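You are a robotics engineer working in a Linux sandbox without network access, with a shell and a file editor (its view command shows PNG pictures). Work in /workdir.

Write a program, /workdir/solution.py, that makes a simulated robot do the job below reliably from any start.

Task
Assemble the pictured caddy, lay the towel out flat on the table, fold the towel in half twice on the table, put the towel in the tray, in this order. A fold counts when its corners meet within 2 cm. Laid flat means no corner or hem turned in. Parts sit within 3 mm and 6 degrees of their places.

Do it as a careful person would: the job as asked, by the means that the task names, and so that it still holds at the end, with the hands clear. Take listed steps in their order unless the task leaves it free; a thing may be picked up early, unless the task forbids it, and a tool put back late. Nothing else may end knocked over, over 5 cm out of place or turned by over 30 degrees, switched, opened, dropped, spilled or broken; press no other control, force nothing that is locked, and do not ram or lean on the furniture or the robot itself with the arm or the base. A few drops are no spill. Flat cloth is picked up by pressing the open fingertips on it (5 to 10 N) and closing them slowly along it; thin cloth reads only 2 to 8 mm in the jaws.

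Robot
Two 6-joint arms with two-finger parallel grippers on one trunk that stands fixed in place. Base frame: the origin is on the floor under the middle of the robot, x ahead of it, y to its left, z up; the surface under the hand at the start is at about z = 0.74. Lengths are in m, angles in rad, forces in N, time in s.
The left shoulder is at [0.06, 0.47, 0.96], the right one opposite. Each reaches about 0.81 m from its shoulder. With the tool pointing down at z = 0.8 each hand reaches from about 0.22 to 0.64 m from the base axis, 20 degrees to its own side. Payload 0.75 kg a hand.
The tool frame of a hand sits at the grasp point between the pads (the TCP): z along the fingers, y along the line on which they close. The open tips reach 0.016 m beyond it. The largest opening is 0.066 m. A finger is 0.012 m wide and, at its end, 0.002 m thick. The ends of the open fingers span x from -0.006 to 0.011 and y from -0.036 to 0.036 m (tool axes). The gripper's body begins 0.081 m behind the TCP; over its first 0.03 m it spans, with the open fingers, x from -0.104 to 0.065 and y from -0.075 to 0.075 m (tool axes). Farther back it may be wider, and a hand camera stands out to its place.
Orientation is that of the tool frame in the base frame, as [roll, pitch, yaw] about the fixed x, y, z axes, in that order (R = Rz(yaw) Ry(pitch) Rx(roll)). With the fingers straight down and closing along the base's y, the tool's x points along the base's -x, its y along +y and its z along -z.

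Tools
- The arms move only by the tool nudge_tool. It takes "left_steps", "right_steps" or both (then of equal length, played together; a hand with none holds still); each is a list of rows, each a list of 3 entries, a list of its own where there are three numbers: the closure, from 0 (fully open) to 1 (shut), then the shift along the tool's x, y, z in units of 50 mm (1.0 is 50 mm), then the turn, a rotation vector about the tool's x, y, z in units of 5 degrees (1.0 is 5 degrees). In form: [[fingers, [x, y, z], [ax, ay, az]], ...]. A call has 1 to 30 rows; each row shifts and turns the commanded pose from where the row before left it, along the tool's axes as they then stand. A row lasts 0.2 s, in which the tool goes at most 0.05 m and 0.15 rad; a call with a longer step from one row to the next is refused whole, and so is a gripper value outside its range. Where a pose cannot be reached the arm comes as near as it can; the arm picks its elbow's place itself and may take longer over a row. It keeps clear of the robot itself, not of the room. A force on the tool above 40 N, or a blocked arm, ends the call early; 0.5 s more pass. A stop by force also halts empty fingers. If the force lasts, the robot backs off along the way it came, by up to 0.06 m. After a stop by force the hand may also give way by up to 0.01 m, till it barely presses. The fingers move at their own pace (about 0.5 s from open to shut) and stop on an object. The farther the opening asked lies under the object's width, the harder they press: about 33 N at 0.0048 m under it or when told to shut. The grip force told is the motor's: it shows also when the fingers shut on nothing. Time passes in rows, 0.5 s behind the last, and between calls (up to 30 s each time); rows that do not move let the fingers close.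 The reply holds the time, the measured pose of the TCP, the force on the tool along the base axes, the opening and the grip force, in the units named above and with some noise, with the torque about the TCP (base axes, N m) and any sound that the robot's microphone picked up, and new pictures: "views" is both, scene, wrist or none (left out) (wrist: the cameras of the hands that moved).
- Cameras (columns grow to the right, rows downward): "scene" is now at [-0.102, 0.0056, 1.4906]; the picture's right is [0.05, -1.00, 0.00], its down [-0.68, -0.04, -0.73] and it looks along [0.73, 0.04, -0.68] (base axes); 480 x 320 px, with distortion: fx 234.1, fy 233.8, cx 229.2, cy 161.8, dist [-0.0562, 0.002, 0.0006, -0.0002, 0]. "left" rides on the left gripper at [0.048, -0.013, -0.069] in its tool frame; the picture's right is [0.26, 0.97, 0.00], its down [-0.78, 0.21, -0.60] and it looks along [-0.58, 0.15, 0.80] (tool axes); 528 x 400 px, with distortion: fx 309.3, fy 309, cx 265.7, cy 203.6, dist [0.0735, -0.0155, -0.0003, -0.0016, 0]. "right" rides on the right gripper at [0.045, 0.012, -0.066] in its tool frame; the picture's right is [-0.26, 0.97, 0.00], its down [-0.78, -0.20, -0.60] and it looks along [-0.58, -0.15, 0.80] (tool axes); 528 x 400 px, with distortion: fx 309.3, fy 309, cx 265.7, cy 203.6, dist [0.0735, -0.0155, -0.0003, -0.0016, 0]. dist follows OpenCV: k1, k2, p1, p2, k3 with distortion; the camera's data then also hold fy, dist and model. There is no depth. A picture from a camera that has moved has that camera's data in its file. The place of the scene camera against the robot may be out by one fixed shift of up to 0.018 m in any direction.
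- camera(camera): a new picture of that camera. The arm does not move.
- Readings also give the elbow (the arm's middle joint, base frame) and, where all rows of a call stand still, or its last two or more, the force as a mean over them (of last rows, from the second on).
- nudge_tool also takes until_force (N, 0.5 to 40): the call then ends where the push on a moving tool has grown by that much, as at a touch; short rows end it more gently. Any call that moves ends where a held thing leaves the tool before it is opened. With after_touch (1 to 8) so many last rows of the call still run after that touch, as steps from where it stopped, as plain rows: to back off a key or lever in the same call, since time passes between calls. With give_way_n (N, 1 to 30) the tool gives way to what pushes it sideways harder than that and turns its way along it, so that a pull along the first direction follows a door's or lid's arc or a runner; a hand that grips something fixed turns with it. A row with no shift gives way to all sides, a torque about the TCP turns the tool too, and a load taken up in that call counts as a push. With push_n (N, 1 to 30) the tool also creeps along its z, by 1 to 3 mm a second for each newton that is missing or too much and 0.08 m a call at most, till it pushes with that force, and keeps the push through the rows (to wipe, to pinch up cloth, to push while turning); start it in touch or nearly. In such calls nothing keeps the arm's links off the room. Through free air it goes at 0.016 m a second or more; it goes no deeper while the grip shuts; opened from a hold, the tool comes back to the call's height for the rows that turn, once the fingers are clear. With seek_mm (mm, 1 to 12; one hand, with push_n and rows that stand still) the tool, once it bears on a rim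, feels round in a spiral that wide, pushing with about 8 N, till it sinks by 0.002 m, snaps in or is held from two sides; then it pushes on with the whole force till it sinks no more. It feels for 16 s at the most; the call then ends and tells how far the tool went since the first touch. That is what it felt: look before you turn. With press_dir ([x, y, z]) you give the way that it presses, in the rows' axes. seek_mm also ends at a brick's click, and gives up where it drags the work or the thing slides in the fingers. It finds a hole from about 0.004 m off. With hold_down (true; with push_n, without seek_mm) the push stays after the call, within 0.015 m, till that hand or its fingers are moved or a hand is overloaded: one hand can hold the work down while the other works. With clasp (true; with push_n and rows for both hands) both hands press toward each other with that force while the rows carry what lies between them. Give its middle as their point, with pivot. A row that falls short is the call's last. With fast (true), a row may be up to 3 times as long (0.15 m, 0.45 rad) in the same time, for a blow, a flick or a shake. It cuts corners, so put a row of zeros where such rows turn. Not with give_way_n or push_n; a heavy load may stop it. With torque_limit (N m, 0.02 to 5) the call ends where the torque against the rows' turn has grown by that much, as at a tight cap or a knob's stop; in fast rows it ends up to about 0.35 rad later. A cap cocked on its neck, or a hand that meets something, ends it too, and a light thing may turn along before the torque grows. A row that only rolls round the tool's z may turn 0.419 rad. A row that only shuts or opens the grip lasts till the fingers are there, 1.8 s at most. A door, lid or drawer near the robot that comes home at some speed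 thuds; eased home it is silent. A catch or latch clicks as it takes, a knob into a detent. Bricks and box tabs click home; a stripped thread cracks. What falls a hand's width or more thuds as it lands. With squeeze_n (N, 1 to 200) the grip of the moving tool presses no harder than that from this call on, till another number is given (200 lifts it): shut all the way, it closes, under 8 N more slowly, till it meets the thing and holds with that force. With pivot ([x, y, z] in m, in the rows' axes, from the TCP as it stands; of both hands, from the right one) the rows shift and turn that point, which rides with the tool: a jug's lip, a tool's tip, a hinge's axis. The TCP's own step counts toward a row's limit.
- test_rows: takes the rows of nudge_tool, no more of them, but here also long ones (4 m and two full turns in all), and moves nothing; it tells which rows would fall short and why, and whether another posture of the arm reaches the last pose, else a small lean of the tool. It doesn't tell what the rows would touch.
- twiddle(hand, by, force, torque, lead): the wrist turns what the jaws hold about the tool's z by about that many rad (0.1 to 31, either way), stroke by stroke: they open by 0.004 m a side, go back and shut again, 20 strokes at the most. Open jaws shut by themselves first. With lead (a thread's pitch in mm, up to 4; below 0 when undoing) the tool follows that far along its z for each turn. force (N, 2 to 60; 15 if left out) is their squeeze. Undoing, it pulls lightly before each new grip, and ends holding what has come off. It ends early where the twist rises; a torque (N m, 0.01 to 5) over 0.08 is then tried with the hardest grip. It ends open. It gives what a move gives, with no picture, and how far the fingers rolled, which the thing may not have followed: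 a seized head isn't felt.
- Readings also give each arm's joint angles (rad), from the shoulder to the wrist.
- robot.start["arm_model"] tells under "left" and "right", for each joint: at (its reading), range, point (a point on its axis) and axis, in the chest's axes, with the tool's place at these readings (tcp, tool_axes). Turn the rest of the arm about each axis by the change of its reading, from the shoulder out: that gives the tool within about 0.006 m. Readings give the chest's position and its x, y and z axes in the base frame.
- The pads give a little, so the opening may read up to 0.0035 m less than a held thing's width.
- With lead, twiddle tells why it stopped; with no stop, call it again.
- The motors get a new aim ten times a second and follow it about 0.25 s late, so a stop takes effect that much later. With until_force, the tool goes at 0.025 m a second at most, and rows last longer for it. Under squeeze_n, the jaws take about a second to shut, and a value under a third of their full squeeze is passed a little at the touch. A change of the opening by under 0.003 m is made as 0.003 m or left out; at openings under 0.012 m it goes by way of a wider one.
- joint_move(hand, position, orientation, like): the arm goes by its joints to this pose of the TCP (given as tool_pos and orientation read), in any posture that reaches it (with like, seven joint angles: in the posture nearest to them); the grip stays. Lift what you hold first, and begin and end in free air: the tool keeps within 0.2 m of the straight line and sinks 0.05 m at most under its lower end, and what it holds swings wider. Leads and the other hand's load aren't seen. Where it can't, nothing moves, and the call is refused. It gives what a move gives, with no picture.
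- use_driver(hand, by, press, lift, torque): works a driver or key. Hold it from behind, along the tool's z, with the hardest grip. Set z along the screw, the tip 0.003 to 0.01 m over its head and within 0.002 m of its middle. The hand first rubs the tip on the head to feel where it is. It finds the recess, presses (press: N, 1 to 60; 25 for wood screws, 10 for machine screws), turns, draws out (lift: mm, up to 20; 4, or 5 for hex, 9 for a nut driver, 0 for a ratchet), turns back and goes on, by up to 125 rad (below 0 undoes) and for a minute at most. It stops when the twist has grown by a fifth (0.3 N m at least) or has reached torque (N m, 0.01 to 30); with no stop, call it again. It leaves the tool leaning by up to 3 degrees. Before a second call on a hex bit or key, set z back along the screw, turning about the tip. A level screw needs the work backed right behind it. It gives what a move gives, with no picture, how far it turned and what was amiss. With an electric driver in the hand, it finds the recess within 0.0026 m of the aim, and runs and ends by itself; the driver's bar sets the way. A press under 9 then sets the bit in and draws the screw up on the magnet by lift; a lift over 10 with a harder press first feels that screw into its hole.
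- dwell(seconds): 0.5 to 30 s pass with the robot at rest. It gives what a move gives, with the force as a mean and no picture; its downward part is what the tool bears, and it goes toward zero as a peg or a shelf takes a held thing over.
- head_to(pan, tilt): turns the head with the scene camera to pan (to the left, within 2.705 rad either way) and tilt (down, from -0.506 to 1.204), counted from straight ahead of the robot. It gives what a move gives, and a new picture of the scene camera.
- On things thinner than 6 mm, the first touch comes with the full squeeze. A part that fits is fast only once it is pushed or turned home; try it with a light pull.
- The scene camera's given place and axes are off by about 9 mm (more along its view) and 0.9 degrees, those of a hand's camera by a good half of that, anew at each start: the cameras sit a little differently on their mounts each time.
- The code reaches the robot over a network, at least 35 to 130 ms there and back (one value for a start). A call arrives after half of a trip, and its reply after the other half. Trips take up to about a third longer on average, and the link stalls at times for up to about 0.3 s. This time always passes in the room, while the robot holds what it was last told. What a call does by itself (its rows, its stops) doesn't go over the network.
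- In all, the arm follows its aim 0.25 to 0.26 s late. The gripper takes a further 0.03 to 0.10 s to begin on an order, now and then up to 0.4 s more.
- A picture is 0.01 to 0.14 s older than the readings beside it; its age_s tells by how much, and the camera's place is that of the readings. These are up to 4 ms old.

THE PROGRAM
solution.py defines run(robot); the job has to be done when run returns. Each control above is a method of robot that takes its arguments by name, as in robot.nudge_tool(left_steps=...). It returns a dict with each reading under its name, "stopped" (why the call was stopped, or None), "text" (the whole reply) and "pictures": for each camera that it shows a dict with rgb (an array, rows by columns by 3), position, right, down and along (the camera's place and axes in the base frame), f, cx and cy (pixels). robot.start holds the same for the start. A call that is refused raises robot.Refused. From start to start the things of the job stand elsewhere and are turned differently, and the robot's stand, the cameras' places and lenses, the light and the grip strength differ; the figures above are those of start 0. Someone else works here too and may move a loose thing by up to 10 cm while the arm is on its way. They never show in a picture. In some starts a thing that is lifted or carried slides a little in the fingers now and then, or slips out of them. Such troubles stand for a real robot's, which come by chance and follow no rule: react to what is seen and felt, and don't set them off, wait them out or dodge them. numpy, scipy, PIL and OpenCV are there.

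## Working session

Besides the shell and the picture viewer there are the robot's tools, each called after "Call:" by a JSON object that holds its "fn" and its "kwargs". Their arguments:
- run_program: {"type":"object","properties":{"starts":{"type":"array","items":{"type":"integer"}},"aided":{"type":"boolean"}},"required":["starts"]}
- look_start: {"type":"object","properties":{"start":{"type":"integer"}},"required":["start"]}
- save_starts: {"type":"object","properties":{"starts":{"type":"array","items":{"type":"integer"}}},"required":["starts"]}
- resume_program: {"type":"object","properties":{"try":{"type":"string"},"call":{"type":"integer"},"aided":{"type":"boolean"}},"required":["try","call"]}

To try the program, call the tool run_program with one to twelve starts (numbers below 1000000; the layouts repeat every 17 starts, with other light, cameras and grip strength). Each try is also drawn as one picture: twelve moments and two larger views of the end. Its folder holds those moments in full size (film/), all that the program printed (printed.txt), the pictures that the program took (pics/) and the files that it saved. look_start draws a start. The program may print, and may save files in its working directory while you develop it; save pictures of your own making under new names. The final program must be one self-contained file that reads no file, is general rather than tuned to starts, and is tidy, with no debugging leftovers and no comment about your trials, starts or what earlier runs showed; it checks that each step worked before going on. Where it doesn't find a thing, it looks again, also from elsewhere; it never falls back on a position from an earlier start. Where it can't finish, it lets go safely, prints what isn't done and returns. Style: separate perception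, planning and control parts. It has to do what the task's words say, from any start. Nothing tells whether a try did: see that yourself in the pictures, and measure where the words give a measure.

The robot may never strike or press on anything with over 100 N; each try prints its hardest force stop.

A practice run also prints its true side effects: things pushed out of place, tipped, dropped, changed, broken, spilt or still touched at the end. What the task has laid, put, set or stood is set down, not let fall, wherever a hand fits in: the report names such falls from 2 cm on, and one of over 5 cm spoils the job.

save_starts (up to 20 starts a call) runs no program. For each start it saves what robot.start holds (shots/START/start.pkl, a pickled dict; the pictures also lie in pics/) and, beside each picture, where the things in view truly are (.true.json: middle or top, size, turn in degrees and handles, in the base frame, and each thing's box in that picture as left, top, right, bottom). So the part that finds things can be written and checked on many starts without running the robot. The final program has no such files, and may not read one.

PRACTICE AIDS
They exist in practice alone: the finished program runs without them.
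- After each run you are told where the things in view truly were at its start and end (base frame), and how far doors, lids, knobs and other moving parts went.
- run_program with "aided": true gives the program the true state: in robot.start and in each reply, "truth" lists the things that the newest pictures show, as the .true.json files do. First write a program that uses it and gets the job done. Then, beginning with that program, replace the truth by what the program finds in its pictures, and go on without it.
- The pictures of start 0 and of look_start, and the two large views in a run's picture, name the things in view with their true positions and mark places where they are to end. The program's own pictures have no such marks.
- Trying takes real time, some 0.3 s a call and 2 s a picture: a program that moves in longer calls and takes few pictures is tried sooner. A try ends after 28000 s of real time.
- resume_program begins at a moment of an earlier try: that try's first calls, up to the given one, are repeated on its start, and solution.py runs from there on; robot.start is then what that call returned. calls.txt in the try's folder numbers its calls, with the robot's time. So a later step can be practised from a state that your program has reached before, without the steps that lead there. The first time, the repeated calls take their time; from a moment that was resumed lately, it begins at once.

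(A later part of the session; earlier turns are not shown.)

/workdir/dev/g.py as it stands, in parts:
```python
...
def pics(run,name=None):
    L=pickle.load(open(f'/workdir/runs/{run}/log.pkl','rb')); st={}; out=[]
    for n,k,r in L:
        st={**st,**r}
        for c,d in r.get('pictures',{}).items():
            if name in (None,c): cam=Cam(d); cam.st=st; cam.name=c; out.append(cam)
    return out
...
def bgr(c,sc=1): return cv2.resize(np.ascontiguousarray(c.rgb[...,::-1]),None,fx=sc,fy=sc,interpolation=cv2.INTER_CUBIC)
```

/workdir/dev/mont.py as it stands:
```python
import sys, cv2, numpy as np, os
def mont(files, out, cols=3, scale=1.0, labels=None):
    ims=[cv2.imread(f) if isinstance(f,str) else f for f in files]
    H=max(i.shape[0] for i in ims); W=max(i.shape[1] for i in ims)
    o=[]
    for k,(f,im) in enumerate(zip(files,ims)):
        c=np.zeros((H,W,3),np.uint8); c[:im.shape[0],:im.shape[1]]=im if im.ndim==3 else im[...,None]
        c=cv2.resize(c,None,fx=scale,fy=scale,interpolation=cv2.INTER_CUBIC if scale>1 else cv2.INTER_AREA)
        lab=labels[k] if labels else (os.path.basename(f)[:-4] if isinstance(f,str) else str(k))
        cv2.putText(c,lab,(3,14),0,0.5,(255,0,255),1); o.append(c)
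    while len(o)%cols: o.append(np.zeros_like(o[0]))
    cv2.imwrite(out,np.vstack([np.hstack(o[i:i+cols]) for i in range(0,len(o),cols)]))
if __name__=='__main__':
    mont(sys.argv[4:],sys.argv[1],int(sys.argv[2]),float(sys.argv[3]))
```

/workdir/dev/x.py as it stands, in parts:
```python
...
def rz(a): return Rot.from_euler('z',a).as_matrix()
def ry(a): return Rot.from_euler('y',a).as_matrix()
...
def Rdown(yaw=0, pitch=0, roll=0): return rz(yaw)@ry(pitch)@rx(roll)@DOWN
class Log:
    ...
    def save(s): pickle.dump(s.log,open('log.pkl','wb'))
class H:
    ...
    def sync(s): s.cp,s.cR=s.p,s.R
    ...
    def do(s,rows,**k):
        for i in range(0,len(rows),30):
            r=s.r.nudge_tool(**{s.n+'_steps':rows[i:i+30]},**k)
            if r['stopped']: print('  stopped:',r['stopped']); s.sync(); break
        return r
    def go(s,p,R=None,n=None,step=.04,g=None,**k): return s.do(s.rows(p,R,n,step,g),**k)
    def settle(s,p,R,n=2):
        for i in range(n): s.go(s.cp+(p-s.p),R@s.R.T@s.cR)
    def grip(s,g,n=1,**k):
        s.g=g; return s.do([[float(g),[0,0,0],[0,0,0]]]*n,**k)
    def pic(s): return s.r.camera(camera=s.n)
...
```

Call:
{"fn": "run_program", "kwargs": {"starts": [5], "aided": true}}

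```text
start 5: the program ran to its end; ended at 70 s after 72 calls; force stops 0; side effects: none; picture: runs/004_start5/film.png
truly, at the start (base frame, m): sink caddy middle [0.362, -0.569, 0.751], turned -94.0 degrees; soap grid middle [0.485, -0.484, 0.758], turned 105.0 degrees; brush cup middle [0.55, -0.6, 0.773], turned 82.0 degrees; olive soap middle [0.629, -0.461, 0.76], turned -120.0 degrees; pot brush middle [0.632, -0.548, 0.79], turned 50.0 degrees; towel middle [0.499, 0.232, 0.764], its own corners [[0.541, 0.146, 0.744], [0.433, 0.125, 0.773], [0.521, 0.174, 0.797], [0.569, 0.411, 0.741]], 23% lying open; table top [0.695, -0.46, 0.74], turned 90.0 degrees; towel tray top [0.54, -0.256, 0.744], turned -100.0 degrees
truly, at the end (base frame, m): sink caddy middle [0.362, -0.569, 0.751], turned -94.0 degrees; soap grid middle [0.485, -0.484, 0.758], turned 105.0 degrees; brush cup middle [0.55, -0.6, 0.773], turned 82.0 degrees; olive soap middle [0.629, -0.461, 0.76], turned -120.0 degrees; pot brush middle [0.632, -0.548, 0.79], turned 50.0 degrees; towel middle [0.499, 0.232, 0.764], its own corners [[0.541, 0.146, 0.744], [0.433, 0.125, 0.773], [0.521, 0.174, 0.797], [0.569, 0.411, 0.741]], 23% lying open; table top [0.695, -0.46, 0.74], turned 90.0 degrees; towel tray top [0.54, -0.256, 0.744], turned -100.0 degrees; yellow soap board middle [0.56, -0.527, 0.744], turned -80.0 degrees; tray middle [0.54, -0.256, 0.754], turned -100.0 degrees; caddy leaflet middle [0.869, -0.342, 0.873], turned -91.0 degrees
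```

```bash
cd /workdir/dev; python3 -c "
from g import *
P=pics('004_start5','right')[1:]
mont([np.ascontiguousarray(bgr(c)[::-1,::-1][110:400,110:430]) for c in P],'../view/a.png',5,1.25)
"
```

```text
(no output)
```

View /workdir/view/a.png

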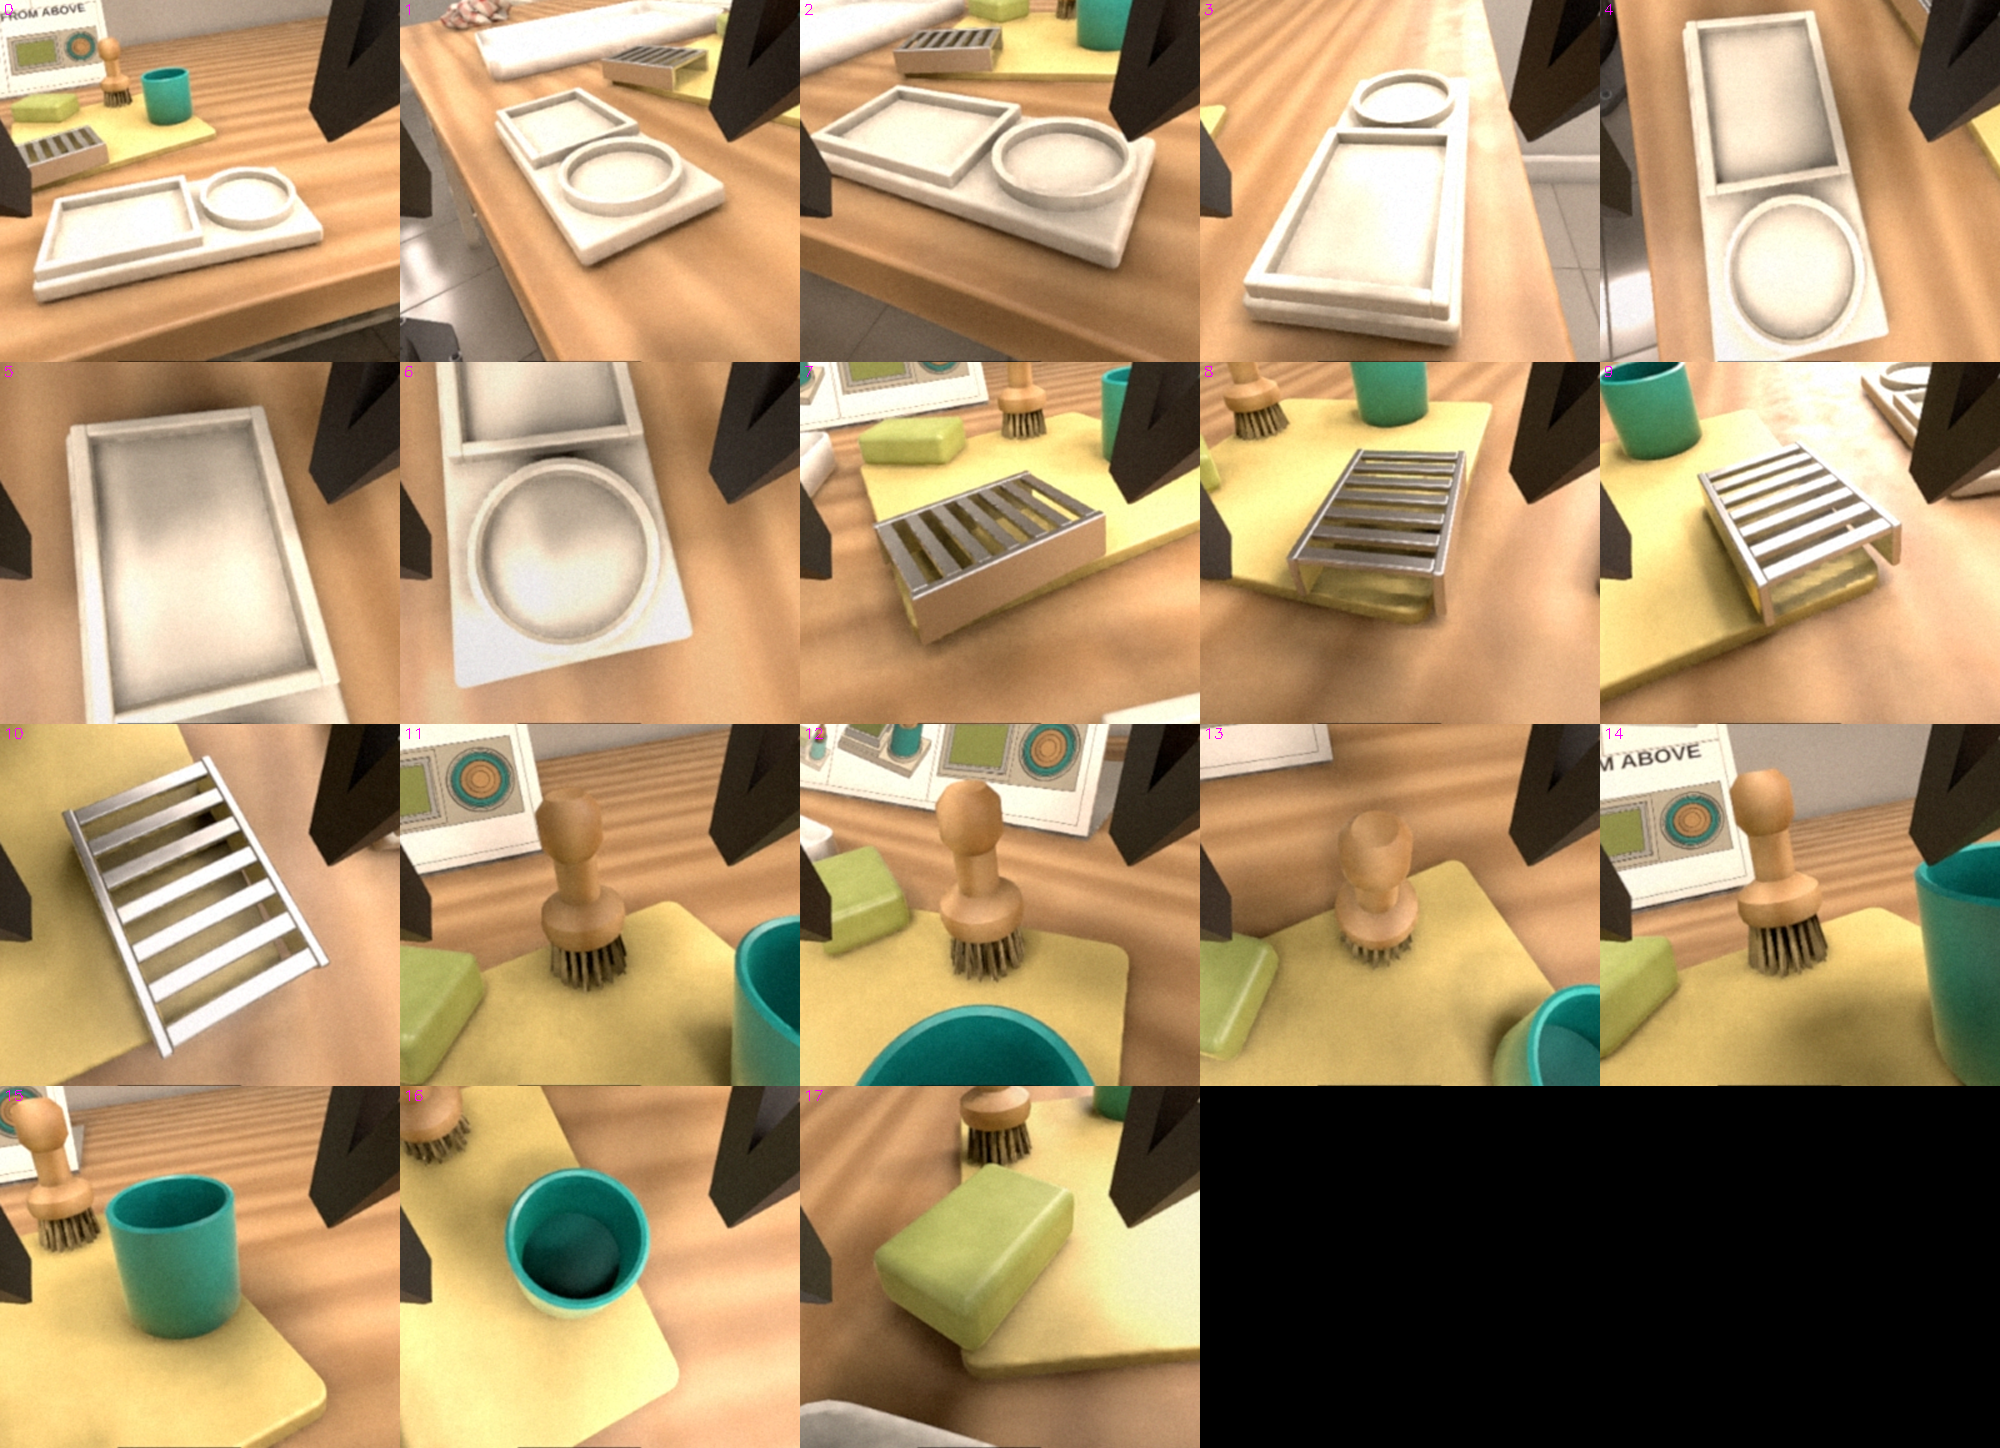

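```bash
cd /workdir; cat >> dev/x.py <<'EOF'
def towel(robot):
    for t in robot.last['truth']:
        if t['name']=='towel': return t
def corners(robot,show=True):
    robot.camera(camera='scene'); t=towel(robot); c=np.array(t['own_corners'])
    if show: print('corners',c.tolist(),'open',t['lies_open'],'top',t['top_z'],'sides',np.linalg.norm(c-np.roll(c,-1,0),axis=1))
    return c
def pinch(h,xy,R,op=.03,z=.74,push=6,n=6):
    g=1-op/.066
    d=R[:,2]; p=np.array([xy[0],xy[1],z])-d*.016
    h.go(p+[0,0,.08],R,g=g); h.go(p+[0,0,.02]); h.settle(p+[0,0,.015],R,1)
    h.go(h.cp+[0,0,-.04],n=10,until_force=4); print(' touch',h.p,h.F)
    h.do([[float(v),[0,0,0],[0,0,0]] for v in list(np.linspace(g,1,n))+[1,1]],push_n=push,press_dir=list(h.cR.T@[0,0,-1])); h.g=1.; print(' closed',h.p,h.F,h.w,h.r.last[h.n+'_gripper_force'])
    h.sync()
EOF
cat > solution.py <<'EOF'
import sys; sys.path.insert(0,'/workdir/dev')
from x import *
def run(robot):
    robot=Log(robot)
    try: main(robot)
    finally: robot.save()
def main(robot):
    np.set_printoptions(precision=3)
    r=H(robot,'right'); l=H(robot,'left')
    robot.head_to(pan=.2,tilt=.8)
    c=corners(robot)
    ctr=np.array(towel(robot)['centre'])
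    d=ctr-c[3]; d[2]=0; d/=np.linalg.norm(d)
    R=Rdown(0)
    l.go([.45,.3,.95],R)
    l.go([c[3][0],c[3][1],.86],R); l.pic()
    pinch(l,c[3]+d*.02,R); l.pic()
    l.go(l.cp+[0,0,.05]); print(l.w); l.pic(); corners(robot)
    l.go([.45,.25,1.0],Rdown(0,-.3)); corners(robot)
    l.go([.45,.2,1.22],Rdown(-.5,-.9)); c=corners(robot); print(l.p,l.w)
    r.go([.35,-.15,1.0],Rdown(1.2,-.9)); r.pic()
    l.go([.45,.1,1.12],Rdown(-.5,-.6)); corners(robot)
    l.go([.45,.42,.78],Rdown(0,0),step=.02); corners(robot)
    l.grip(0,3); l.go([.45,.35,1.0],Rdown(0,.4)); corners(robot); l.pic()
    print([(n,round(x.get('wall',0),2)) for n,k,x in robot.log])
EOF
```

```text
(no output)
```

Call:
{"fn": "run_program", "kwargs": {"starts": [0], "aided": true}}

```text
start 0: the program ran to its end; ended at 39 s after 28 calls; force stops 0; side effects: none; picture: runs/005_start0/film.png
truly, at the start (base frame, m): sink caddy middle [0.32, -0.445, 0.751], turned -92.0 degrees; soap grid middle [0.445, -0.431, 0.758], turned -84.0 degrees; brush cup middle [0.457, -0.567, 0.773], turned 96.0 degrees; olive soap middle [0.575, -0.41, 0.76], turned -93.0 degrees; pot brush middle [0.642, -0.639, 0.756], turned 52.0 degrees; towel middle [0.507, 0.237, 0.761], its own corners [[0.552, 0.225, 0.741], [0.433, 0.115, 0.752], [0.53, 0.194, 0.797], [0.53, 0.418, 0.741]], 25% lying open; table top [0.645, -0.41, 0.74], turned 90.0 degrees; towel tray top [0.474, -0.194, 0.744], turned -96.0 degrees; tray middle [0.474, -0.194, 0.754], turned -96.0 degrees; yellow soap board middle [0.496, -0.469, 0.744], turned -84.0 degrees
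truly, at the end (base frame, m): sink caddy middle [0.32, -0.445, 0.751], turned -92.0 degrees; soap grid middle [0.445, -0.431, 0.758], turned -84.0 degrees; brush cup middle [0.457, -0.567, 0.773], turned 96.0 degrees; olive soap middle [0.575, -0.41, 0.76], turned -93.0 degrees; pot brush middle [0.642, -0.639, 0.756], turned 52.0 degrees; towel middle [0.446, 0.246, 0.756], its own corners [[0.558, 0.115, 0.741], [0.45, 0.134, 0.741], [0.54, 0.148, 0.768], [0.425, 0.415, 0.747]], 26% lying open; towel tray top [0.474, -0.194, 0.744], turned -96.0 degrees; tray middle [0.474, -0.194, 0.754], turned -96.0 degrees; yellow soap board middle [0.496, -0.469, 0.744], turned -84.0 degrees
corners [[0.552, 0.225, 0.741], [0.433, 0.115, 0.752], [0.53, 0.194, 0.797], [0.53, 0.418, 0.741]] open 0.25 top 0.818 sides [0.162 0.133 0.231 0.194]
  stopped: stopped in row 5 (left hand): the force on the tool changed by as much as was asked; the commanded pose now lies on the row's line, as far along as the tool got
 touch [0.526 0.397 0.757] [-0.3  0.1  1.6]
 closed [0.529 0.397 0.757] [-8.8  1.8  9.2] 0.0027 3.8
0.0014
corners [[0.552, 0.226, 0.741], [0.433, 0.115, 0.752], [0.532, 0.195, 0.794], [0.538, 0.402, 0.747]] open 0.25 top 0.818 sides [0.163 0.134 0.212 0.177]
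corners [[0.553, 0.225, 0.741], [0.433, 0.115, 0.752], [0.54, 0.221, 0.767], [0.468, 0.277, 0.95]] open 0.15 top 0.98 sides [0.163 0.151 0.204 0.232]
corners [[0.53, 0.254, 0.779], [0.435, 0.124, 0.741], [0.519, 0.174, 0.909], [0.465, 0.204, 1.165]] open 0.11 top 1.204 sides [0.165 0.194 0.263 0.395]
[0.455 0.197 1.195] 0.0016
corners [[0.579, 0.192, 0.743], [0.443, 0.126, 0.741], [0.529, 0.028, 0.825], [0.458, 0.117, 1.076]] open 0.18 top 1.112 sides [0.151 0.155 0.276 0.362]
corners [[0.558, 0.115, 0.741], [0.45, 0.134, 0.741], [0.535, 0.149, 0.773], [0.427, 0.411, 0.758]] open 0.26 top 0.797 sides [0.11  0.092 0.284 0.324]
corners [[0.558, 0.115, 0.741], [0.45, 0.134, 0.741], [0.54, 0.148, 0.768], [0.425, 0.415, 0.747]] open 0.26 top 0.796 sides [0.11  0.095 0.291 0.328]
[('start', 0), ('head_to', 2.34), ('camera', 0.69), ('nudge_tool', 3.26), ('nudge_tool', 1.64), ('camera', 1.83), ('nudge_tool', 2.03), ('nudge_tool', 2.19), ('nudge_tool', 2.97), ('nudge_tool', 6.02), ('nudge_tool', 26.06), ('camera', 2.12), ('nudge_tool', 6.06), ('camera', 1.37), ('camera', 1.57), ('nudge_tool', 8.66), ('camera', 1.57), ('nudge_tool', 9.4), ('camera', 1.35), ('nudge_tool', 10.55), ('camera', 2.05), ('nudge_tool', 6.21), ('camera', 1.49), ('nudge_tool', 25.97), ('camera', 2.49), ('nudge_tool', 9.22), ('nudge_tool', 3.79), ('camera', 1.06), ('camera', 1.04)]
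```

```bash
cd /workdir; cat > dev/last.py <<'EOF'
import sys,glob,os
from g import *
run=sys.argv[1] if len(sys.argv)>1 and sys.argv[1]!='-' else sorted(os.listdir('/workdir/runs'))[-1]
if not os.path.isdir('/workdir/runs/'+run): run=os.path.basename(glob.glob(f'/workdir/runs/{run}*')[0])
fs=[f for f in sorted(glob.glob(f'/workdir/runs/{run}/pics/*.png')) if not os.path.basename(f).startswith('000')]
cols=int(sys.argv[2]) if len(sys.argv)>2 else 4; sc=float(sys.argv[3]) if len(sys.argv)>3 else .8
if len(sys.argv)>4: fs=eval('fs'+sys.argv[4])
mont(fs,'/workdir/view/a.png',cols,sc); print(run,len(fs))
EOF
cd dev; python3 last.py
```

```text
005_start0 13
```

View /workdir/view/a.png

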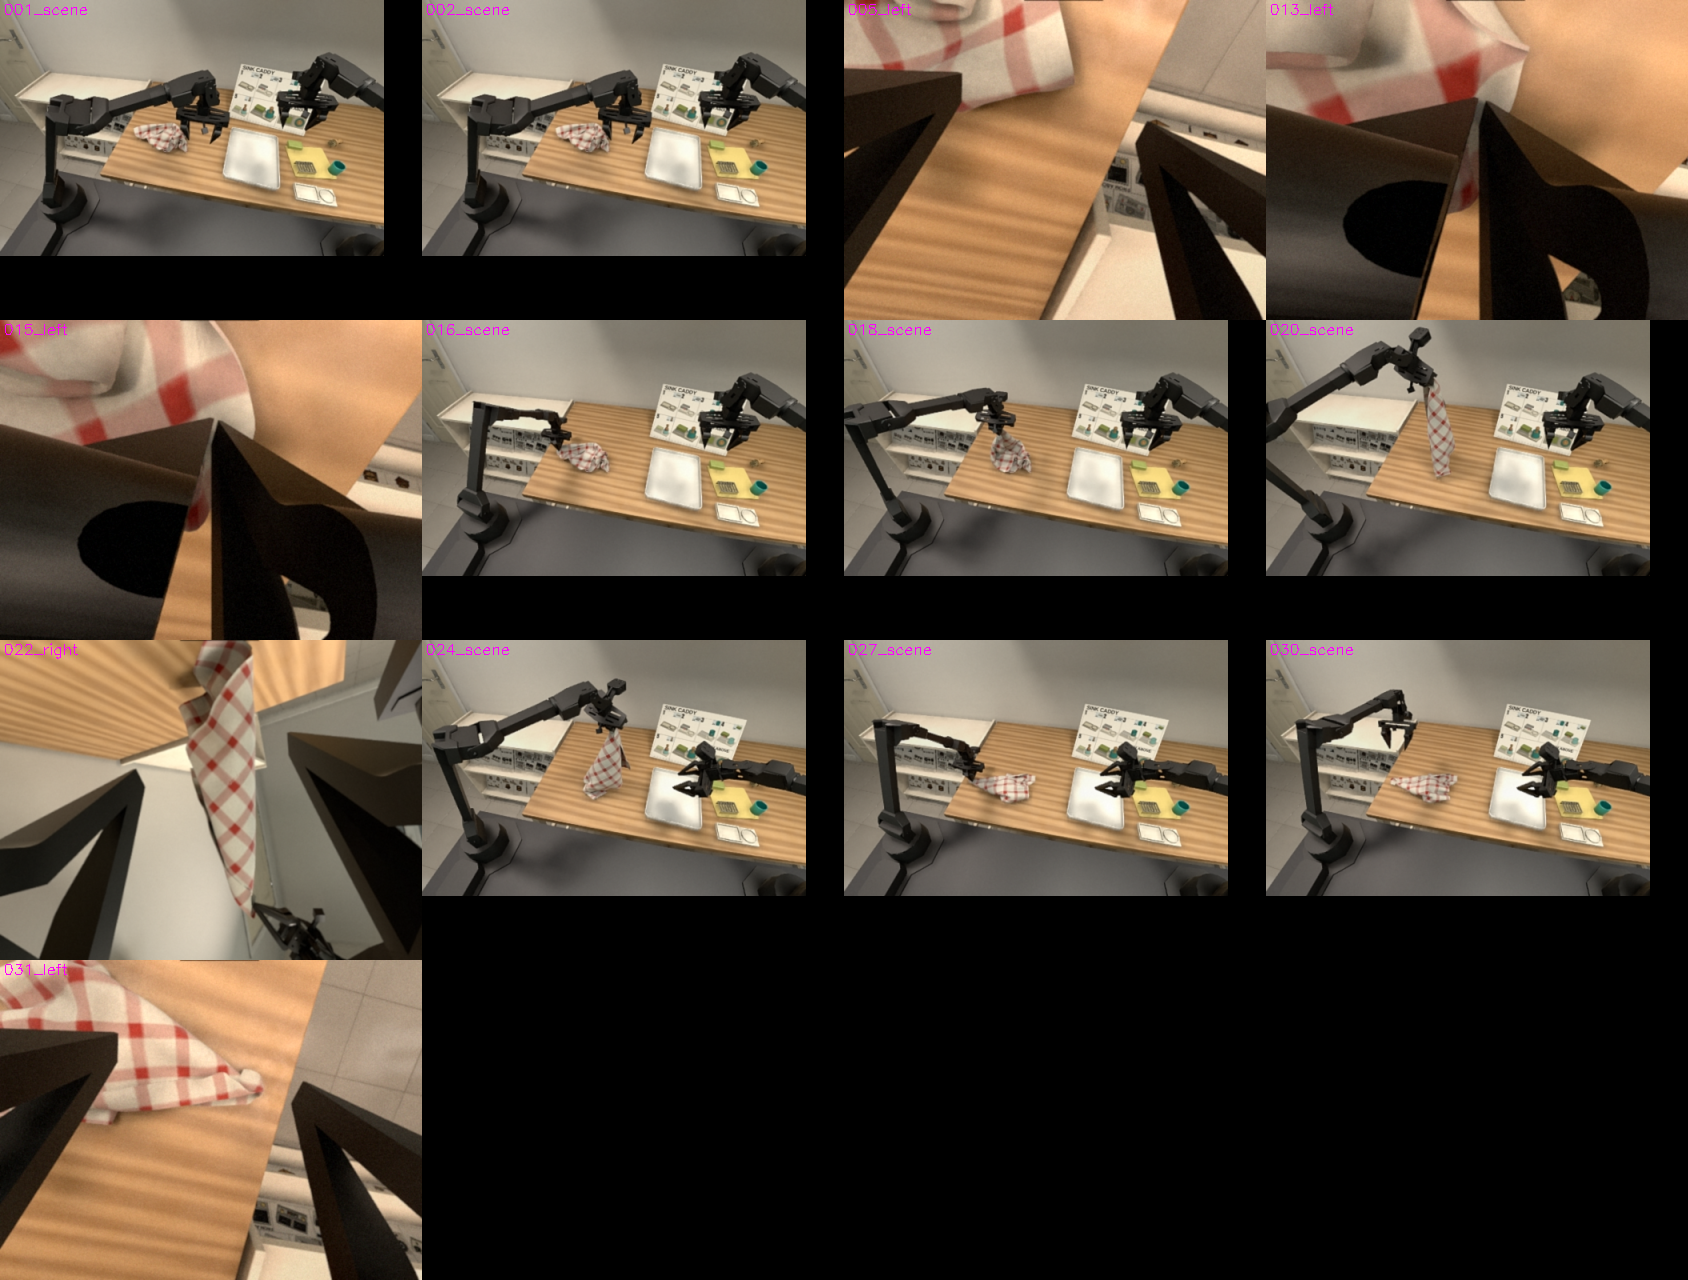

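```bash
cd /workdir; cat runs/005_start0/calls.txt | tr '\n' ';' | cut -c1-900
cat >> dev/x.py <<'EOF'
SH={'left':np.array([.06,.47,.96]),'right':np.array([.06,-.47,.96])}
def ik(n,p,R,dmax=.598):
    d=np.array(p)-.1997*R[:,2]-SH[n]; D=np.linalg.norm(d); L1,L2=.3059,.3
    if D>dmax or D<.12: return None
    q0=np.arctan2(d[1],d[0]); ph=np.arctan2(np.hypot(d[0],d[1]),d[2])
    q1=ph-np.arccos((L1*L1+D*D-L2*L2)/(2*L1*D))-.1974; t2=ph+np.arccos((L2*L2+D*D-L1*L1)/(2*L2*D))
    M=(rz(q0)@ry(t2)).T@R
    q=np.array([q0,q1,t2-q1,np.arctan2(M[1,2],M[0,2]),np.arccos(np.clip(M[2,2],-1,1)),np.arctan2(M[2,1],-M[2,0])])
    if q[4]>2.15 or q[4]<.1 or abs(q[3])>2.9 or abs(q[5])>2.95 or q[1]>1.2 or q[2]>3.05: return None
    return q
def lean(n,p,yaw,lo=0,dmax=.585):
    for dm in (dmax,.598):
      for a in np.arange(lo,1.7,.05):
        R=Rdown(yaw,-a)
        if ik(n,p,R,dm) is not None: return R
    print('NO REACH',n,p,yaw); return Rdown(yaw,-.9)
def radial(n,p): d=np.array(p)-SH[n]; return np.arctan2(d[1],d[0])
def both(l,r,way,step=.04,**k):
    # way: list of (pl,Rl,pr,Rr)
    A=[];B=[]
    for pl,Rl,pr,Rr in way:
        n=max(1,int(np.ceil(max(np.linalg.norm(pl-l.cp)/step,np.linalg.norm(pr-r.cp)/step,Rot.from_matrix(l.cR.T@Rl).magnitude()/.14,Rot.from_matrix(r.cR.T@Rr).magnitude()/.14))))
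        A+=l.rows(pl,Rl,n); B+=r.rows(pr,Rr,n)
    for i in range(0,len(A),30):
        o=l.r.nudge_tool(left_steps=A[i:i+30],right_steps=B[i:i+30],**k)
        if o['stopped']: print('  stopped',o['stopped']); l.sync(); r.sync(); break
def path(h,pts,yaw,lo=0,step=.04,**k):
    rows=[]
    for p in pts: p=np.array(p,float); rows+=h.rows(p,lean(h.n,p,yaw,lo),step=step,rstep=.14)
    return h.do(rows,**k)
def pinch2(h,xy,R,op=.025,z=.74,push=6,n=3):
    g=1-op/.066
    d=R[:,2]; p=np.array([xy[0],xy[1],z])-d*.016
    h.do(h.rows(p+[0,0,.07],R,g=g)+h.rows(p+[0,0,.025])); e=p-h.p; e[2]=0
    h.go(h.cp+e+[0,0,-.01])
    h.go(h.cp+[0,0,-.03],n=6,until_force=4); print(' touch',h.p-p,h.F)
    t=h.r.last['t']
    h.do([[float(v),[0,0,0],[0,0,0]] for v in list(np.linspace(g,1,n+1))[1:]],push_n=push,press_dir=list(h.cR.T@[0,0,-1])); h.g=1.; print(' closed',h.p-p,h.F,h.w,h.r.last[h.n+'_gripper_force'],h.r.last['t']-t)
    h.sync()
EOF
cat > solution.py <<'EOF'
import sys; sys.path.insert(0,'/workdir/dev')
from x import *
def run(robot):
    robot=Log(robot); t=time.time()
    try: main(robot)
    finally: robot.save(); print('wall',t%10000,time.time()-t)
def main(robot):
    np.set_printoptions(precision=3)
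    r=H(robot,'right'); l=H(robot,'left')
    robot.head_to(pan=.15,tilt=.8)
    c=corners(robot)
    tb=[t for t in robot.last['truth'] if t['name']=='table'][0]; ye=tb['top'][1]+.885; xe=tb['top'][0]-.39
    ctr=np.array(towel(robot)['centre'])
    d=ctr-c[3]; d[2]=0; d/=np.linalg.norm(d)
    R=lean('left',c[3]+[0,0,.016],0)
    l.go([.45,.3,.95],R)
    pinch2(l,c[3]+d*.012,R); l.pic()
    path(l,[l.p+[0,0,.1],[.42,ye-.4,1.2],[.40,ye-.48,1.36]],-.5,.3); c=corners(robot); print(l.p,l.w)
    path(l,[[.40,ye-.48,1.26],[.42,ye-.28,1.0],[.44,ye-.03,.82],[.45,ye+.05,.80]],-.3,.1); c=corners(robot)
    p=c[1]; yaw=radial('right',p)
    d=l.p-p; d[2]=0; d/=np.linalg.norm(d)
    R=lean('right',p+[0,0,.016],yaw); r.go(p+[0,-.03,.14],R); r.pic()
    pinch2(r,p+d*.012,R); r.pic()
    def two(x,z,yr,w): 
        a=np.array([x,yr+w,z]); b=np.array([x,yr,z]); return a,lean('left',a,-.3,.2),b,lean('right',b,.9,.2)
    both(l,r,[two(.45,.9,ye-.5,.45),two(.5,1.1,ye-.53,.50)]); c=corners(robot); print(l.p,r.p,l.w,r.w)
    both(l,r,[two(.5,1.1,ye-.55,.54)]); c=corners(robot); print(l.p,r.p,l.w,r.w,l.F,r.F)
    both(l,r,[two(.56,1.0,ye-.55,.54),two(.42,.84,ye-.55,.54),two(xe+.05,.79,ye-.55,.54)]); c=corners(robot)
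    l.g=r.g=.5
    both(l,r,[(l.cp,l.cR,r.cp,r.cR)]*2+[two(xe+.03,.85,ye-.57,.58),(np.array([.4,ye-.25,1.1]),Rdown(0,.3),np.array([.3,-.3,1.]),Rdown(.5))]); l.grip(0,2); c=corners(robot); l.pic()
EOF
```

```text
1 1.2 s head_to;2 1.3 s camera;3 3.6 s nudge_tool;4 5.2 s nudge_tool;5 5.4 s camera;6 6.8 s nudge_tool;7 7.8 s nudge_tool;8 8.7 s nudge_tool;9 10.4 s nudge_tool;10 17.8 s nudge_tool;11 17.9 s camera;12 19.5 s nudge_tool;13 19.7 s camera;14 19.8 s camera;15 21.9 s nudge_tool;16 22.0 s camera;17 24.2 s nudge_tool;18 24.4 s camera;19 27.7 s nudge_tool;20 27.8 s camera;21 29.2 s nudge_tool;22 29.4 s camera;23 34.9 s nudge_tool;24 35.1 s camera;25 37.1 s nudge_tool;26 39.0 s nudge_tool;27 39.1 s camera;28 39.3 s camera;
```

Call:
{"fn": "run_program", "kwargs": {"starts": [0,1,4,15], "aided": true}}

```text
start 0: the program ran to its end; ended at 50 s after 29 calls; force stops 0; side effects: none; picture: runs/006_start0/film.png
truly, at the start (base frame, m): sink caddy middle [0.32, -0.445, 0.751], turned -92.0 degrees; soap grid middle [0.445, -0.431, 0.758], turned -84.0 degrees; brush cup middle [0.457, -0.567, 0.773], turned 96.0 degrees; olive soap middle [0.575, -0.41, 0.76], turned -93.0 degrees; pot brush middle [0.642, -0.639, 0.756], turned 52.0 degrees; towel middle [0.507, 0.237, 0.761], its own corners [[0.552, 0.225, 0.741], [0.433, 0.115, 0.752], [0.53, 0.194, 0.797], [0.53, 0.418, 0.741]], 25% lying open; table top [0.645, -0.41, 0.74], turned 90.0 degrees; towel tray top [0.474, -0.194, 0.744], turned -96.0 degrees; tray middle [0.474, -0.194, 0.754], turned -96.0 degrees; yellow soap board middle [0.496, -0.469, 0.744], turned -84.0 degrees
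truly, at the end (base frame, m): sink caddy middle [0.32, -0.445, 0.751], turned -92.0 degrees; soap grid middle [0.445, -0.431, 0.758], turned -84.0 degrees; brush cup middle [0.457, -0.567, 0.773], turned 96.0 degrees; olive soap middle [0.575, -0.41, 0.76], turned -93.0 degrees; pot brush middle [0.642, -0.639, 0.756], turned 52.0 degrees; towel middle [0.308, 0.204, 0.736], its own corners [[0.515, 0.072, 0.741], [0.209, 0.004, 0.743], [0.374, 0.237, 0.741], [0.33, 0.442, 0.741]], 62% lying open; table top [0.645, -0.41, 0.74], turned 90.0 degrees; towel tray top [0.474, -0.194, 0.744], turned -96.0 degrees; tray middle [0.474, -0.194, 0.754], turned -96.0 degrees; yellow soap board middle [0.496, -0.469, 0.744], turned -84.0 degrees
corners [[0.552, 0.225, 0.741], [0.433, 0.115, 0.752], [0.53, 0.194, 0.797], [0.53, 0.418, 0.741]] open 0.25 top 0.818 sides [0.162 0.133 0.231 0.194]
  stopped: stopped in row 5 (left hand): the force on the tool changed by as much as was asked; the commanded pose now lies on the row's line, as far along as the tool got
 touch [ 0.001 -0.001  0.001] [-2.7  0.3  2.4]
 closed [ 0.004 -0.002  0.001] [-12.1   2.   12.7] 0.0018 31.1 1.9000000000000004
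corners [[0.428, -0.061, 0.932], [0.468, -0.023, 0.837], [0.375, 0.035, 1.075], [0.421, -0.022, 1.323]] open 0.12 top 1.359 sides [0.11  0.262 0.259 0.393]
[ 0.4   -0.007  1.344] 0.0018
corners [[0.303, 0.162, 0.746], [0.517, 0.101, 0.742], [0.393, 0.399, 0.741], [0.458, 0.521, 0.742]] open 0.39 top 0.787 sides [0.223 0.323 0.138 0.391]
NO REACH right [0.517 0.101 0.758] 0.8958418462444593
  stopped: stopped in row 4 (right hand): the force on the tool changed by as much as was asked; the commanded pose now lies on the row's line, as far along as the tool got
 touch [0.003 0.003 0.012] [ 5.5  6.8 -0.4]
 closed [0.005 0.005 0.011] [-3.3 -3.8  8.1] 0.0018 16.7 6.5
corners [[0.514, 0.105, 0.799], [0.511, -0.085, 1.052], [0.414, 0.289, 0.878], [0.519, 0.438, 1.044]] open 0.27 top 1.088 sides [0.316 0.424 0.247 0.413]
[0.496 0.442 1.093] [ 0.5   -0.05   1.068] 0.0018 0.0018
corners [[0.478, 0.114, 0.815], [0.497, -0.103, 1.045], [0.432, 0.287, 0.886], [0.521, 0.452, 1.045]] open 0.24 top 1.089 sides [0.317 0.426 0.246 0.411]
[0.497 0.457 1.094] [ 0.499 -0.065  1.074] 0.0018 0.0018 [-4.  -4.7 -1. ] [ 9.8 13.4  2.4]
corners [[0.525, 0.082, 0.741], [0.298, -0.112, 0.764], [0.38, 0.238, 0.741], [0.329, 0.448, 0.741]] open 0.54 top 0.787 sides [0.299 0.36  0.216 0.415]
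corners [[0.515, 0.072, 0.741], [0.209, 0.004, 0.743], [0.374, 0.237, 0.741], [0.33, 0.442, 0.741]] open 0.62 top 0.767 sides [0.313 0.286 0.21  0.414]
wall 4145.106812477112 177.52243947982788

start 1: the program ran to its end; ended at 41 s after 29 calls; force stops 0; side effects: none; picture: runs/006_start1/film.png
truly, at the start (base frame, m): sink caddy middle [0.382, -0.482, 0.751], turned 73.0 degrees; soap grid middle [0.548, -0.432, 0.758], turned -6.0 degrees; brush cup middle [0.506, -0.5, 0.773], turned -93.0 degrees; olive soap middle [0.642, -0.377, 0.76], turned 99.0 degrees; pot brush middle [0.578, -0.516, 0.79], turned 177.0 degrees; towel middle [0.515, 0.301, 0.762], its own corners [[0.542, 0.238, 0.745], [0.424, 0.237, 0.741], [0.56, 0.283, 0.781], [0.676, 0.394, 0.741]], 25% lying open; table top [0.695, -0.36, 0.74], turned 90.0 degrees; towel tray top [0.542, -0.145, 0.744], turned -77.0 degrees; tray middle [0.542, -0.145, 0.754], turned -77.0 degrees; yellow soap board middle [0.556, -0.445, 0.744], turned -93.0 degrees
truly, at the end (base frame, m): sink caddy middle [0.382, -0.482, 0.751], turned 73.0 degrees; soap grid middle [0.548, -0.432, 0.758], turned -6.0 degrees; brush cup middle [0.506, -0.5, 0.773], turned -93.0 degrees; olive soap middle [0.642, -0.377, 0.76], turned 99.0 degrees; pot brush middle [0.578, -0.516, 0.79], turned 177.0 degrees; towel middle [0.516, 0.301, 0.761], its own corners [[0.542, 0.238, 0.745], [0.424, 0.237, 0.741], [0.561, 0.283, 0.781], [0.679, 0.393, 0.741]], 25% lying open; table top [0.695, -0.36, 0.74], turned 90.0 degrees; towel tray top [0.543, -0.145, 0.744], turned -77.0 degrees; tray middle [0.543, -0.145, 0.754], turned -77.0 degrees; yellow soap board middle [0.556, -0.445,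 0.744], turned -93.0 degrees
corners [[0.542, 0.238, 0.745], [0.424, 0.237, 0.741], [0.56, 0.283, 0.781], [0.676, 0.394, 0.741]] open 0.25 top 0.801 sides [0.118 0.149 0.165 0.206]
  stopped: stopped in row 5 (left hand): the force on the tool changed by as much as was asked; the commanded pose now lies on the row's line, as far along as the tool got
 touch [ 0.    -0.     0.001] [ 8.4 -1.   1.5]
 closed [ 0.003 -0.001  0.002] [-16.6   1.5   9. ] 0.0 18.6 2.5999999999999996
corners [[0.542, 0.238, 0.745], [0.424, 0.237, 0.741], [0.561, 0.283, 0.781], [0.679, 0.393, 0.741]] open 0.25 top 0.801 sides [0.118 0.15  0.166 0.207]
[0.401 0.041 1.342] 0.0
corners [[0.542, 0.238, 0.745], [0.424, 0.237, 0.741], [0.561, 0.283, 0.781], [0.679, 0.393, 0.741]] open 0.25 top 0.801 sides [0.118 0.15  0.166 0.207]
NO REACH right [0.424 0.237 0.757] 1.0953382433397754
  stopped: stopped in row 2 (right hand): the force on the tool changed by as much as was asked; the commanded pose now lies on the row's line, as far along as the tool got
 touch [ 0.004 -0.045  0.125] [-4.5 -9.  -0.2]
 closed [ 0.005 -0.044  0.138] [ -8.6 -16.2   3.1] 0.0 19.3 1.4000000000000021
corners [[0.542, 0.238, 0.745], [0.424, 0.237, 0.741], [0.561, 0.283, 0.781], [0.679, 0.393, 0.741]] open 0.25 top 0.801 sides [0.118 0.15  0.166 0.207]
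[0.493 0.492 1.093] [ 0.501 -0.005  1.066] 0.0 0.0
corners [[0.542, 0.238, 0.745], [0.424, 0.237, 0.741], [0.561, 0.283, 0.781], [0.679, 0.393, 0.741]] open 0.25 top 0.801 sides [0.118 0.15  0.166 0.207]
[0.494 0.513 1.094] [ 0.502 -0.022  1.074] 0.0 0.0 [-12.7  -1.5  -7.5] [15.6 16.1  6.2]
corners [[0.542, 0.238, 0.745], [0.424, 0.237, 0.741], [0.561, 0.283, 0.781], [0.679, 0.393, 0.741]] open 0.25 top 0.801 sides [0.118 0.15  0.166 0.207]
corners [[0.542, 0.238, 0.745], [0.424, 0.237, 0.741], [0.561, 0.283, 0.781], [0.679, 0.393, 0.741]] open 0.25 top 0.801 sides [0.118 0.15  0.166 0.207]
wall 4144.881671667099 67.60851311683655

start 4: the program ran to its end; ended at 41 s after 29 calls; force stops 0; side effects: none; picture: runs/006_start4/film.png
truly, at the start (base frame, m): sink caddy middle [0.333, -0.363, 0.751], turned 102.0 degrees; soap grid middle [0.458, -0.322, 0.758], turned -90.0 degrees; brush cup middle [0.45, -0.456, 0.773], turned -23.0 degrees; olive soap middle [0.586, -0.308, 0.76], turned -123.0 degrees; pot brush middle [0.528, -0.546, 0.756], turned -11.0 degrees; towel middle [0.501, 0.383, 0.759], its own corners [[0.552, 0.311, 0.741], [0.409, 0.309, 0.741], [0.432, 0.451, 0.741], [0.635, 0.516, 0.741]], 30% lying open; table top [0.645, -0.31, 0.74], turned 90.0 degrees; towel tray top [0.431, -0.082, 0.744], turned -83.0 degrees; tray middle [0.431, -0.082, 0.754], turned -83.0 degrees
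truly, at the end (base frame, m): sink caddy middle [0.333, -0.363, 0.751], turned 102.0 degrees; soap grid middle [0.458, -0.322, 0.758], turned -90.0 degrees; brush cup middle [0.45, -0.456, 0.773], turned -23.0 degrees; olive soap middle [0.586, -0.308, 0.76], turned -123.0 degrees; pot brush middle [0.528, -0.546, 0.756], turned -11.0 degrees; towel middle [0.501, 0.383, 0.759], its own corners [[0.552, 0.311, 0.741], [0.409, 0.309, 0.741], [0.432, 0.451, 0.741], [0.635, 0.516, 0.741]], 30% lying open; table top [0.645, -0.31, 0.74], turned 90.0 degrees; towel tray top [0.422, -0.074, 0.744], turned -83.0 degrees; yellow soap board middle [0.505, -0.365, 0.744], turned -90.0 degrees; tray middle [0.422, -0.074, 0.754], turned -83.0 degrees
corners [[0.552, 0.311, 0.741], [0.409, 0.309, 0.741], [0.432, 0.451, 0.741], [0.635, 0.516, 0.741]] open 0.3 top 0.794 sides [0.143 0.144 0.213 0.221]
  stopped: stopped in row 2 (left hand): the force on the tool changed by as much as was asked; the commanded pose now lies on the row's line, as far along as the tool got
 touch [-0.001 -0.     0.013] [-6.7  0.  -1.7]
 closed [-0.    -0.001  0.011] [10.8  0.8  0. ] 0.0 26.0 1.5
corners [[0.552, 0.311, 0.741], [0.409, 0.309, 0.741], [0.432, 0.451, 0.741], [0.635, 0.516, 0.741]] open 0.3 top 0.794 sides [0.143 0.144 0.213 0.221]
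[0.4   0.083 1.344] 0.0
corners [[0.552, 0.311, 0.741], [0.409, 0.309, 0.741], [0.432, 0.451, 0.741], [0.635, 0.516, 0.741]] open 0.3 top 0.794 sides [0.143 0.144 0.213 0.221]
NO REACH right [0.409 0.309 0.757] 1.1495982935985611
  stopped: stopped in row 3 (right hand): the force on the tool changed by as much as was asked; the commanded pose now lies on the row's line, as far along as the tool got
 touch [-0.04  -0.13   0.156] [ -6.5 -14.2   0.4]
 closed [-0.039 -0.129  0.154] [-3.4 -5.9  1.8] 0.0 22.8 1.3000000000000007
corners [[0.552, 0.311, 0.741], [0.409, 0.309, 0.741], [0.432, 0.451, 0.741], [0.635, 0.516, 0.741]] open 0.3 top 0.794 sides [0.143 0.144 0.213 0.221]
[0.494 0.541 1.108] [0.502 0.046 1.071] 0.0 0.0
corners [[0.552, 0.311, 0.741], [0.409, 0.309, 0.741], [0.432, 0.451, 0.741], [0.635, 0.516, 0.741]] open 0.3 top 0.794 sides [0.143 0.144 0.213 0.221]
[0.495 0.562 1.11 ] [0.504 0.028 1.079] 0.0 0.0 [-12.7  -4.2  -7.6] [14.9 18.2  5.1]
corners [[0.552, 0.311, 0.741], [0.409, 0.309, 0.741], [0.432, 0.451, 0.741], [0.635, 0.516, 0.741]] open 0.3 top 0.794 sides [0.143 0.144 0.213 0.221]
corners [[0.552, 0.311, 0.741], [0.409, 0.309, 0.741], [0.432, 0.451, 0.741], [0.635, 0.516, 0.741]] open 0.3 top 0.794 sides [0.143 0.144 0.213 0.221]
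wall 4148.4508283138275 57.90878081321716

start 15: the program ran to its end; ended at 46 s after 29 calls; force stops 1, the hardest at 43 N; side effects: none; picture: runs/006_start15/film.png
truly, at the start (base frame, m): sink caddy middle [0.328, -0.628, 0.751], turned -84.0 degrees; soap grid middle [0.471, -0.533, 0.758], turned -93.0 degrees; brush cup middle [0.521, -0.626, 0.773], turned 86.0 degrees; olive soap middle [0.569, -0.514, 0.76], turned 24.0 degrees; pot brush middle [0.597, -0.631, 0.79], turned 121.0 degrees; towel middle [0.404, 0.172, 0.762], its own corners [[0.449, 0.093, 0.744], [0.325, 0.09, 0.741], [0.436, 0.14, 0.768], [0.531, 0.296, 0.741]], 24% lying open; table top [0.645, -0.51, 0.74], turned 90.0 degrees; towel tray top [0.503, -0.298, 0.744], turned -98.0 degrees; tray middle [0.503, -0.298, 0.754], turned -98.0 degrees; yellow soap board middle [0.516, -0.579, 0.744], turned -93.0 degrees
truly, at the end (base frame, m): sink caddy middle [0.328, -0.628, 0.751], turned -84.0 degrees; soap grid middle [0.471, -0.533, 0.758], turned -93.0 degrees; brush cup middle [0.521, -0.626, 0.773], turned 86.0 degrees; olive soap middle [0.569, -0.514, 0.76], turned 24.0 degrees; pot brush middle [0.597, -0.631, 0.79], turned 121.0 degrees; towel middle [0.423, -0.14, 0.759], its own corners [[0.521, -0.201, 0.745], [0.287, -0.223, 0.751], [0.373, -0.194, 0.759], [0.395, 0.014, 0.741]], 29% lying open; table top [0.645, -0.51, 0.74], turned 90.0 degrees; towel tray top [0.503, -0.298, 0.744], turned -98.0 degrees; tray middle [0.503, -0.298, 0.754], turned -98.0 degrees; yellow soap board middle [0.516, -0.579, 0.744], turned -93.0 degrees
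corners [[0.449, 0.093, 0.744], [0.325, 0.09, 0.741], [0.436, 0.14, 0.768], [0.531, 0.296, 0.741]] open 0.24 top 0.802 sides [0.124 0.125 0.185 0.219]
  stopped: stopped in row 6 (left hand): the force on the tool changed by as much as was asked; the commanded pose now lies on the row's line, as far along as the tool got
 touch [ 0.001 -0.001  0.002] [-1.7 -0.2  2.7]
 closed [ 0.003 -0.002  0.001] [-5.8  3.2  9.8] 0.0 8.9 6.3999999999999995
NO REACH left [ 0.4   -0.105  1.36 ] -0.5
corners [[0.449, 0.093, 0.744], [0.325, 0.09, 0.741], [0.436, 0.14, 0.768], [0.535, 0.29, 0.741]] open 0.24 top 0.802 sides [0.124 0.125 0.182 0.215]
[ 0.418 -0.038  1.218] 0.0
NO REACH left [ 0.4   -0.105  1.26 ] -0.3
  stopped: stopped in row 20 (left hand): the force on the tool passed its limit at 43 N (the readings are from after the stop); the commanded pose is now the measured one
corners [[0.45, 0.096, 0.749], [0.328, 0.088, 0.741], [0.435, 0.171, 0.756], [0.568, 0.336, 0.741]] open 0.3 top 0.798 sides [0.123 0.136 0.212 0.268]
  stopped: stopped in row 4 (right hand): the force on the tool changed by as much as was asked; the commanded pose now lies on the row's line, as far along as the tool got
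 touch [0.001 0.001 0.008] [ 5.3 12.6  1. ]
 closed [0.003 0.006 0.007] [-4.4 -7.   9.7] 0.0025 32.3 2.3000000000000043
corners [[0.564, -0.144, 0.86], [0.504, -0.186, 1.042], [0.487, -0.093, 0.896], [0.419, 0.015, 0.741]] open 0.18 top 1.087 sides [0.196 0.174 0.201 0.246]
[0.496 0.343 1.103] [ 0.499 -0.156  1.087] 0.0 0.0025
corners [[0.515, -0.166, 0.852], [0.504, -0.205, 1.042], [0.419, -0.188, 0.755], [0.422, 0.012, 0.741]] open 0.21 top 1.086 sides [0.194 0.3   0.201 0.229]
[0.499 0.361 1.1  ] [ 0.499 -0.174  1.087] 0.0 0.0025 [ 8.3 -2.4  6. ] [-12.9  -8.   -9.2]
corners [[0.521, -0.201, 0.745], [0.303, -0.23, 0.755], [0.373, -0.193, 0.759], [0.395, 0.014, 0.741]] open 0.29 top 0.796 sides [0.22  0.079 0.209 0.249]
corners [[0.521, -0.201, 0.745], [0.287, -0.223, 0.751], [0.373, -0.194, 0.759], [0.395, 0.014, 0.741]] open 0.29 top 0.794 sides [0.235 0.091 0.21  0.249]
wall 4144.898875951767 152.0126657485962
```

```bash
cd /workdir/dev; python3 -c "
from g import *
import glob
fs=[f for f in sorted(glob.glob('../runs/006_start0/pics/*.png'))][5:]+[sorted(glob.glob(f'../runs/006_start{k}/pics/*left.png'))[1] for k in (1,15)]
mont(fs,'../view/a.png',4,.9)"
```

```text
(no output)
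```

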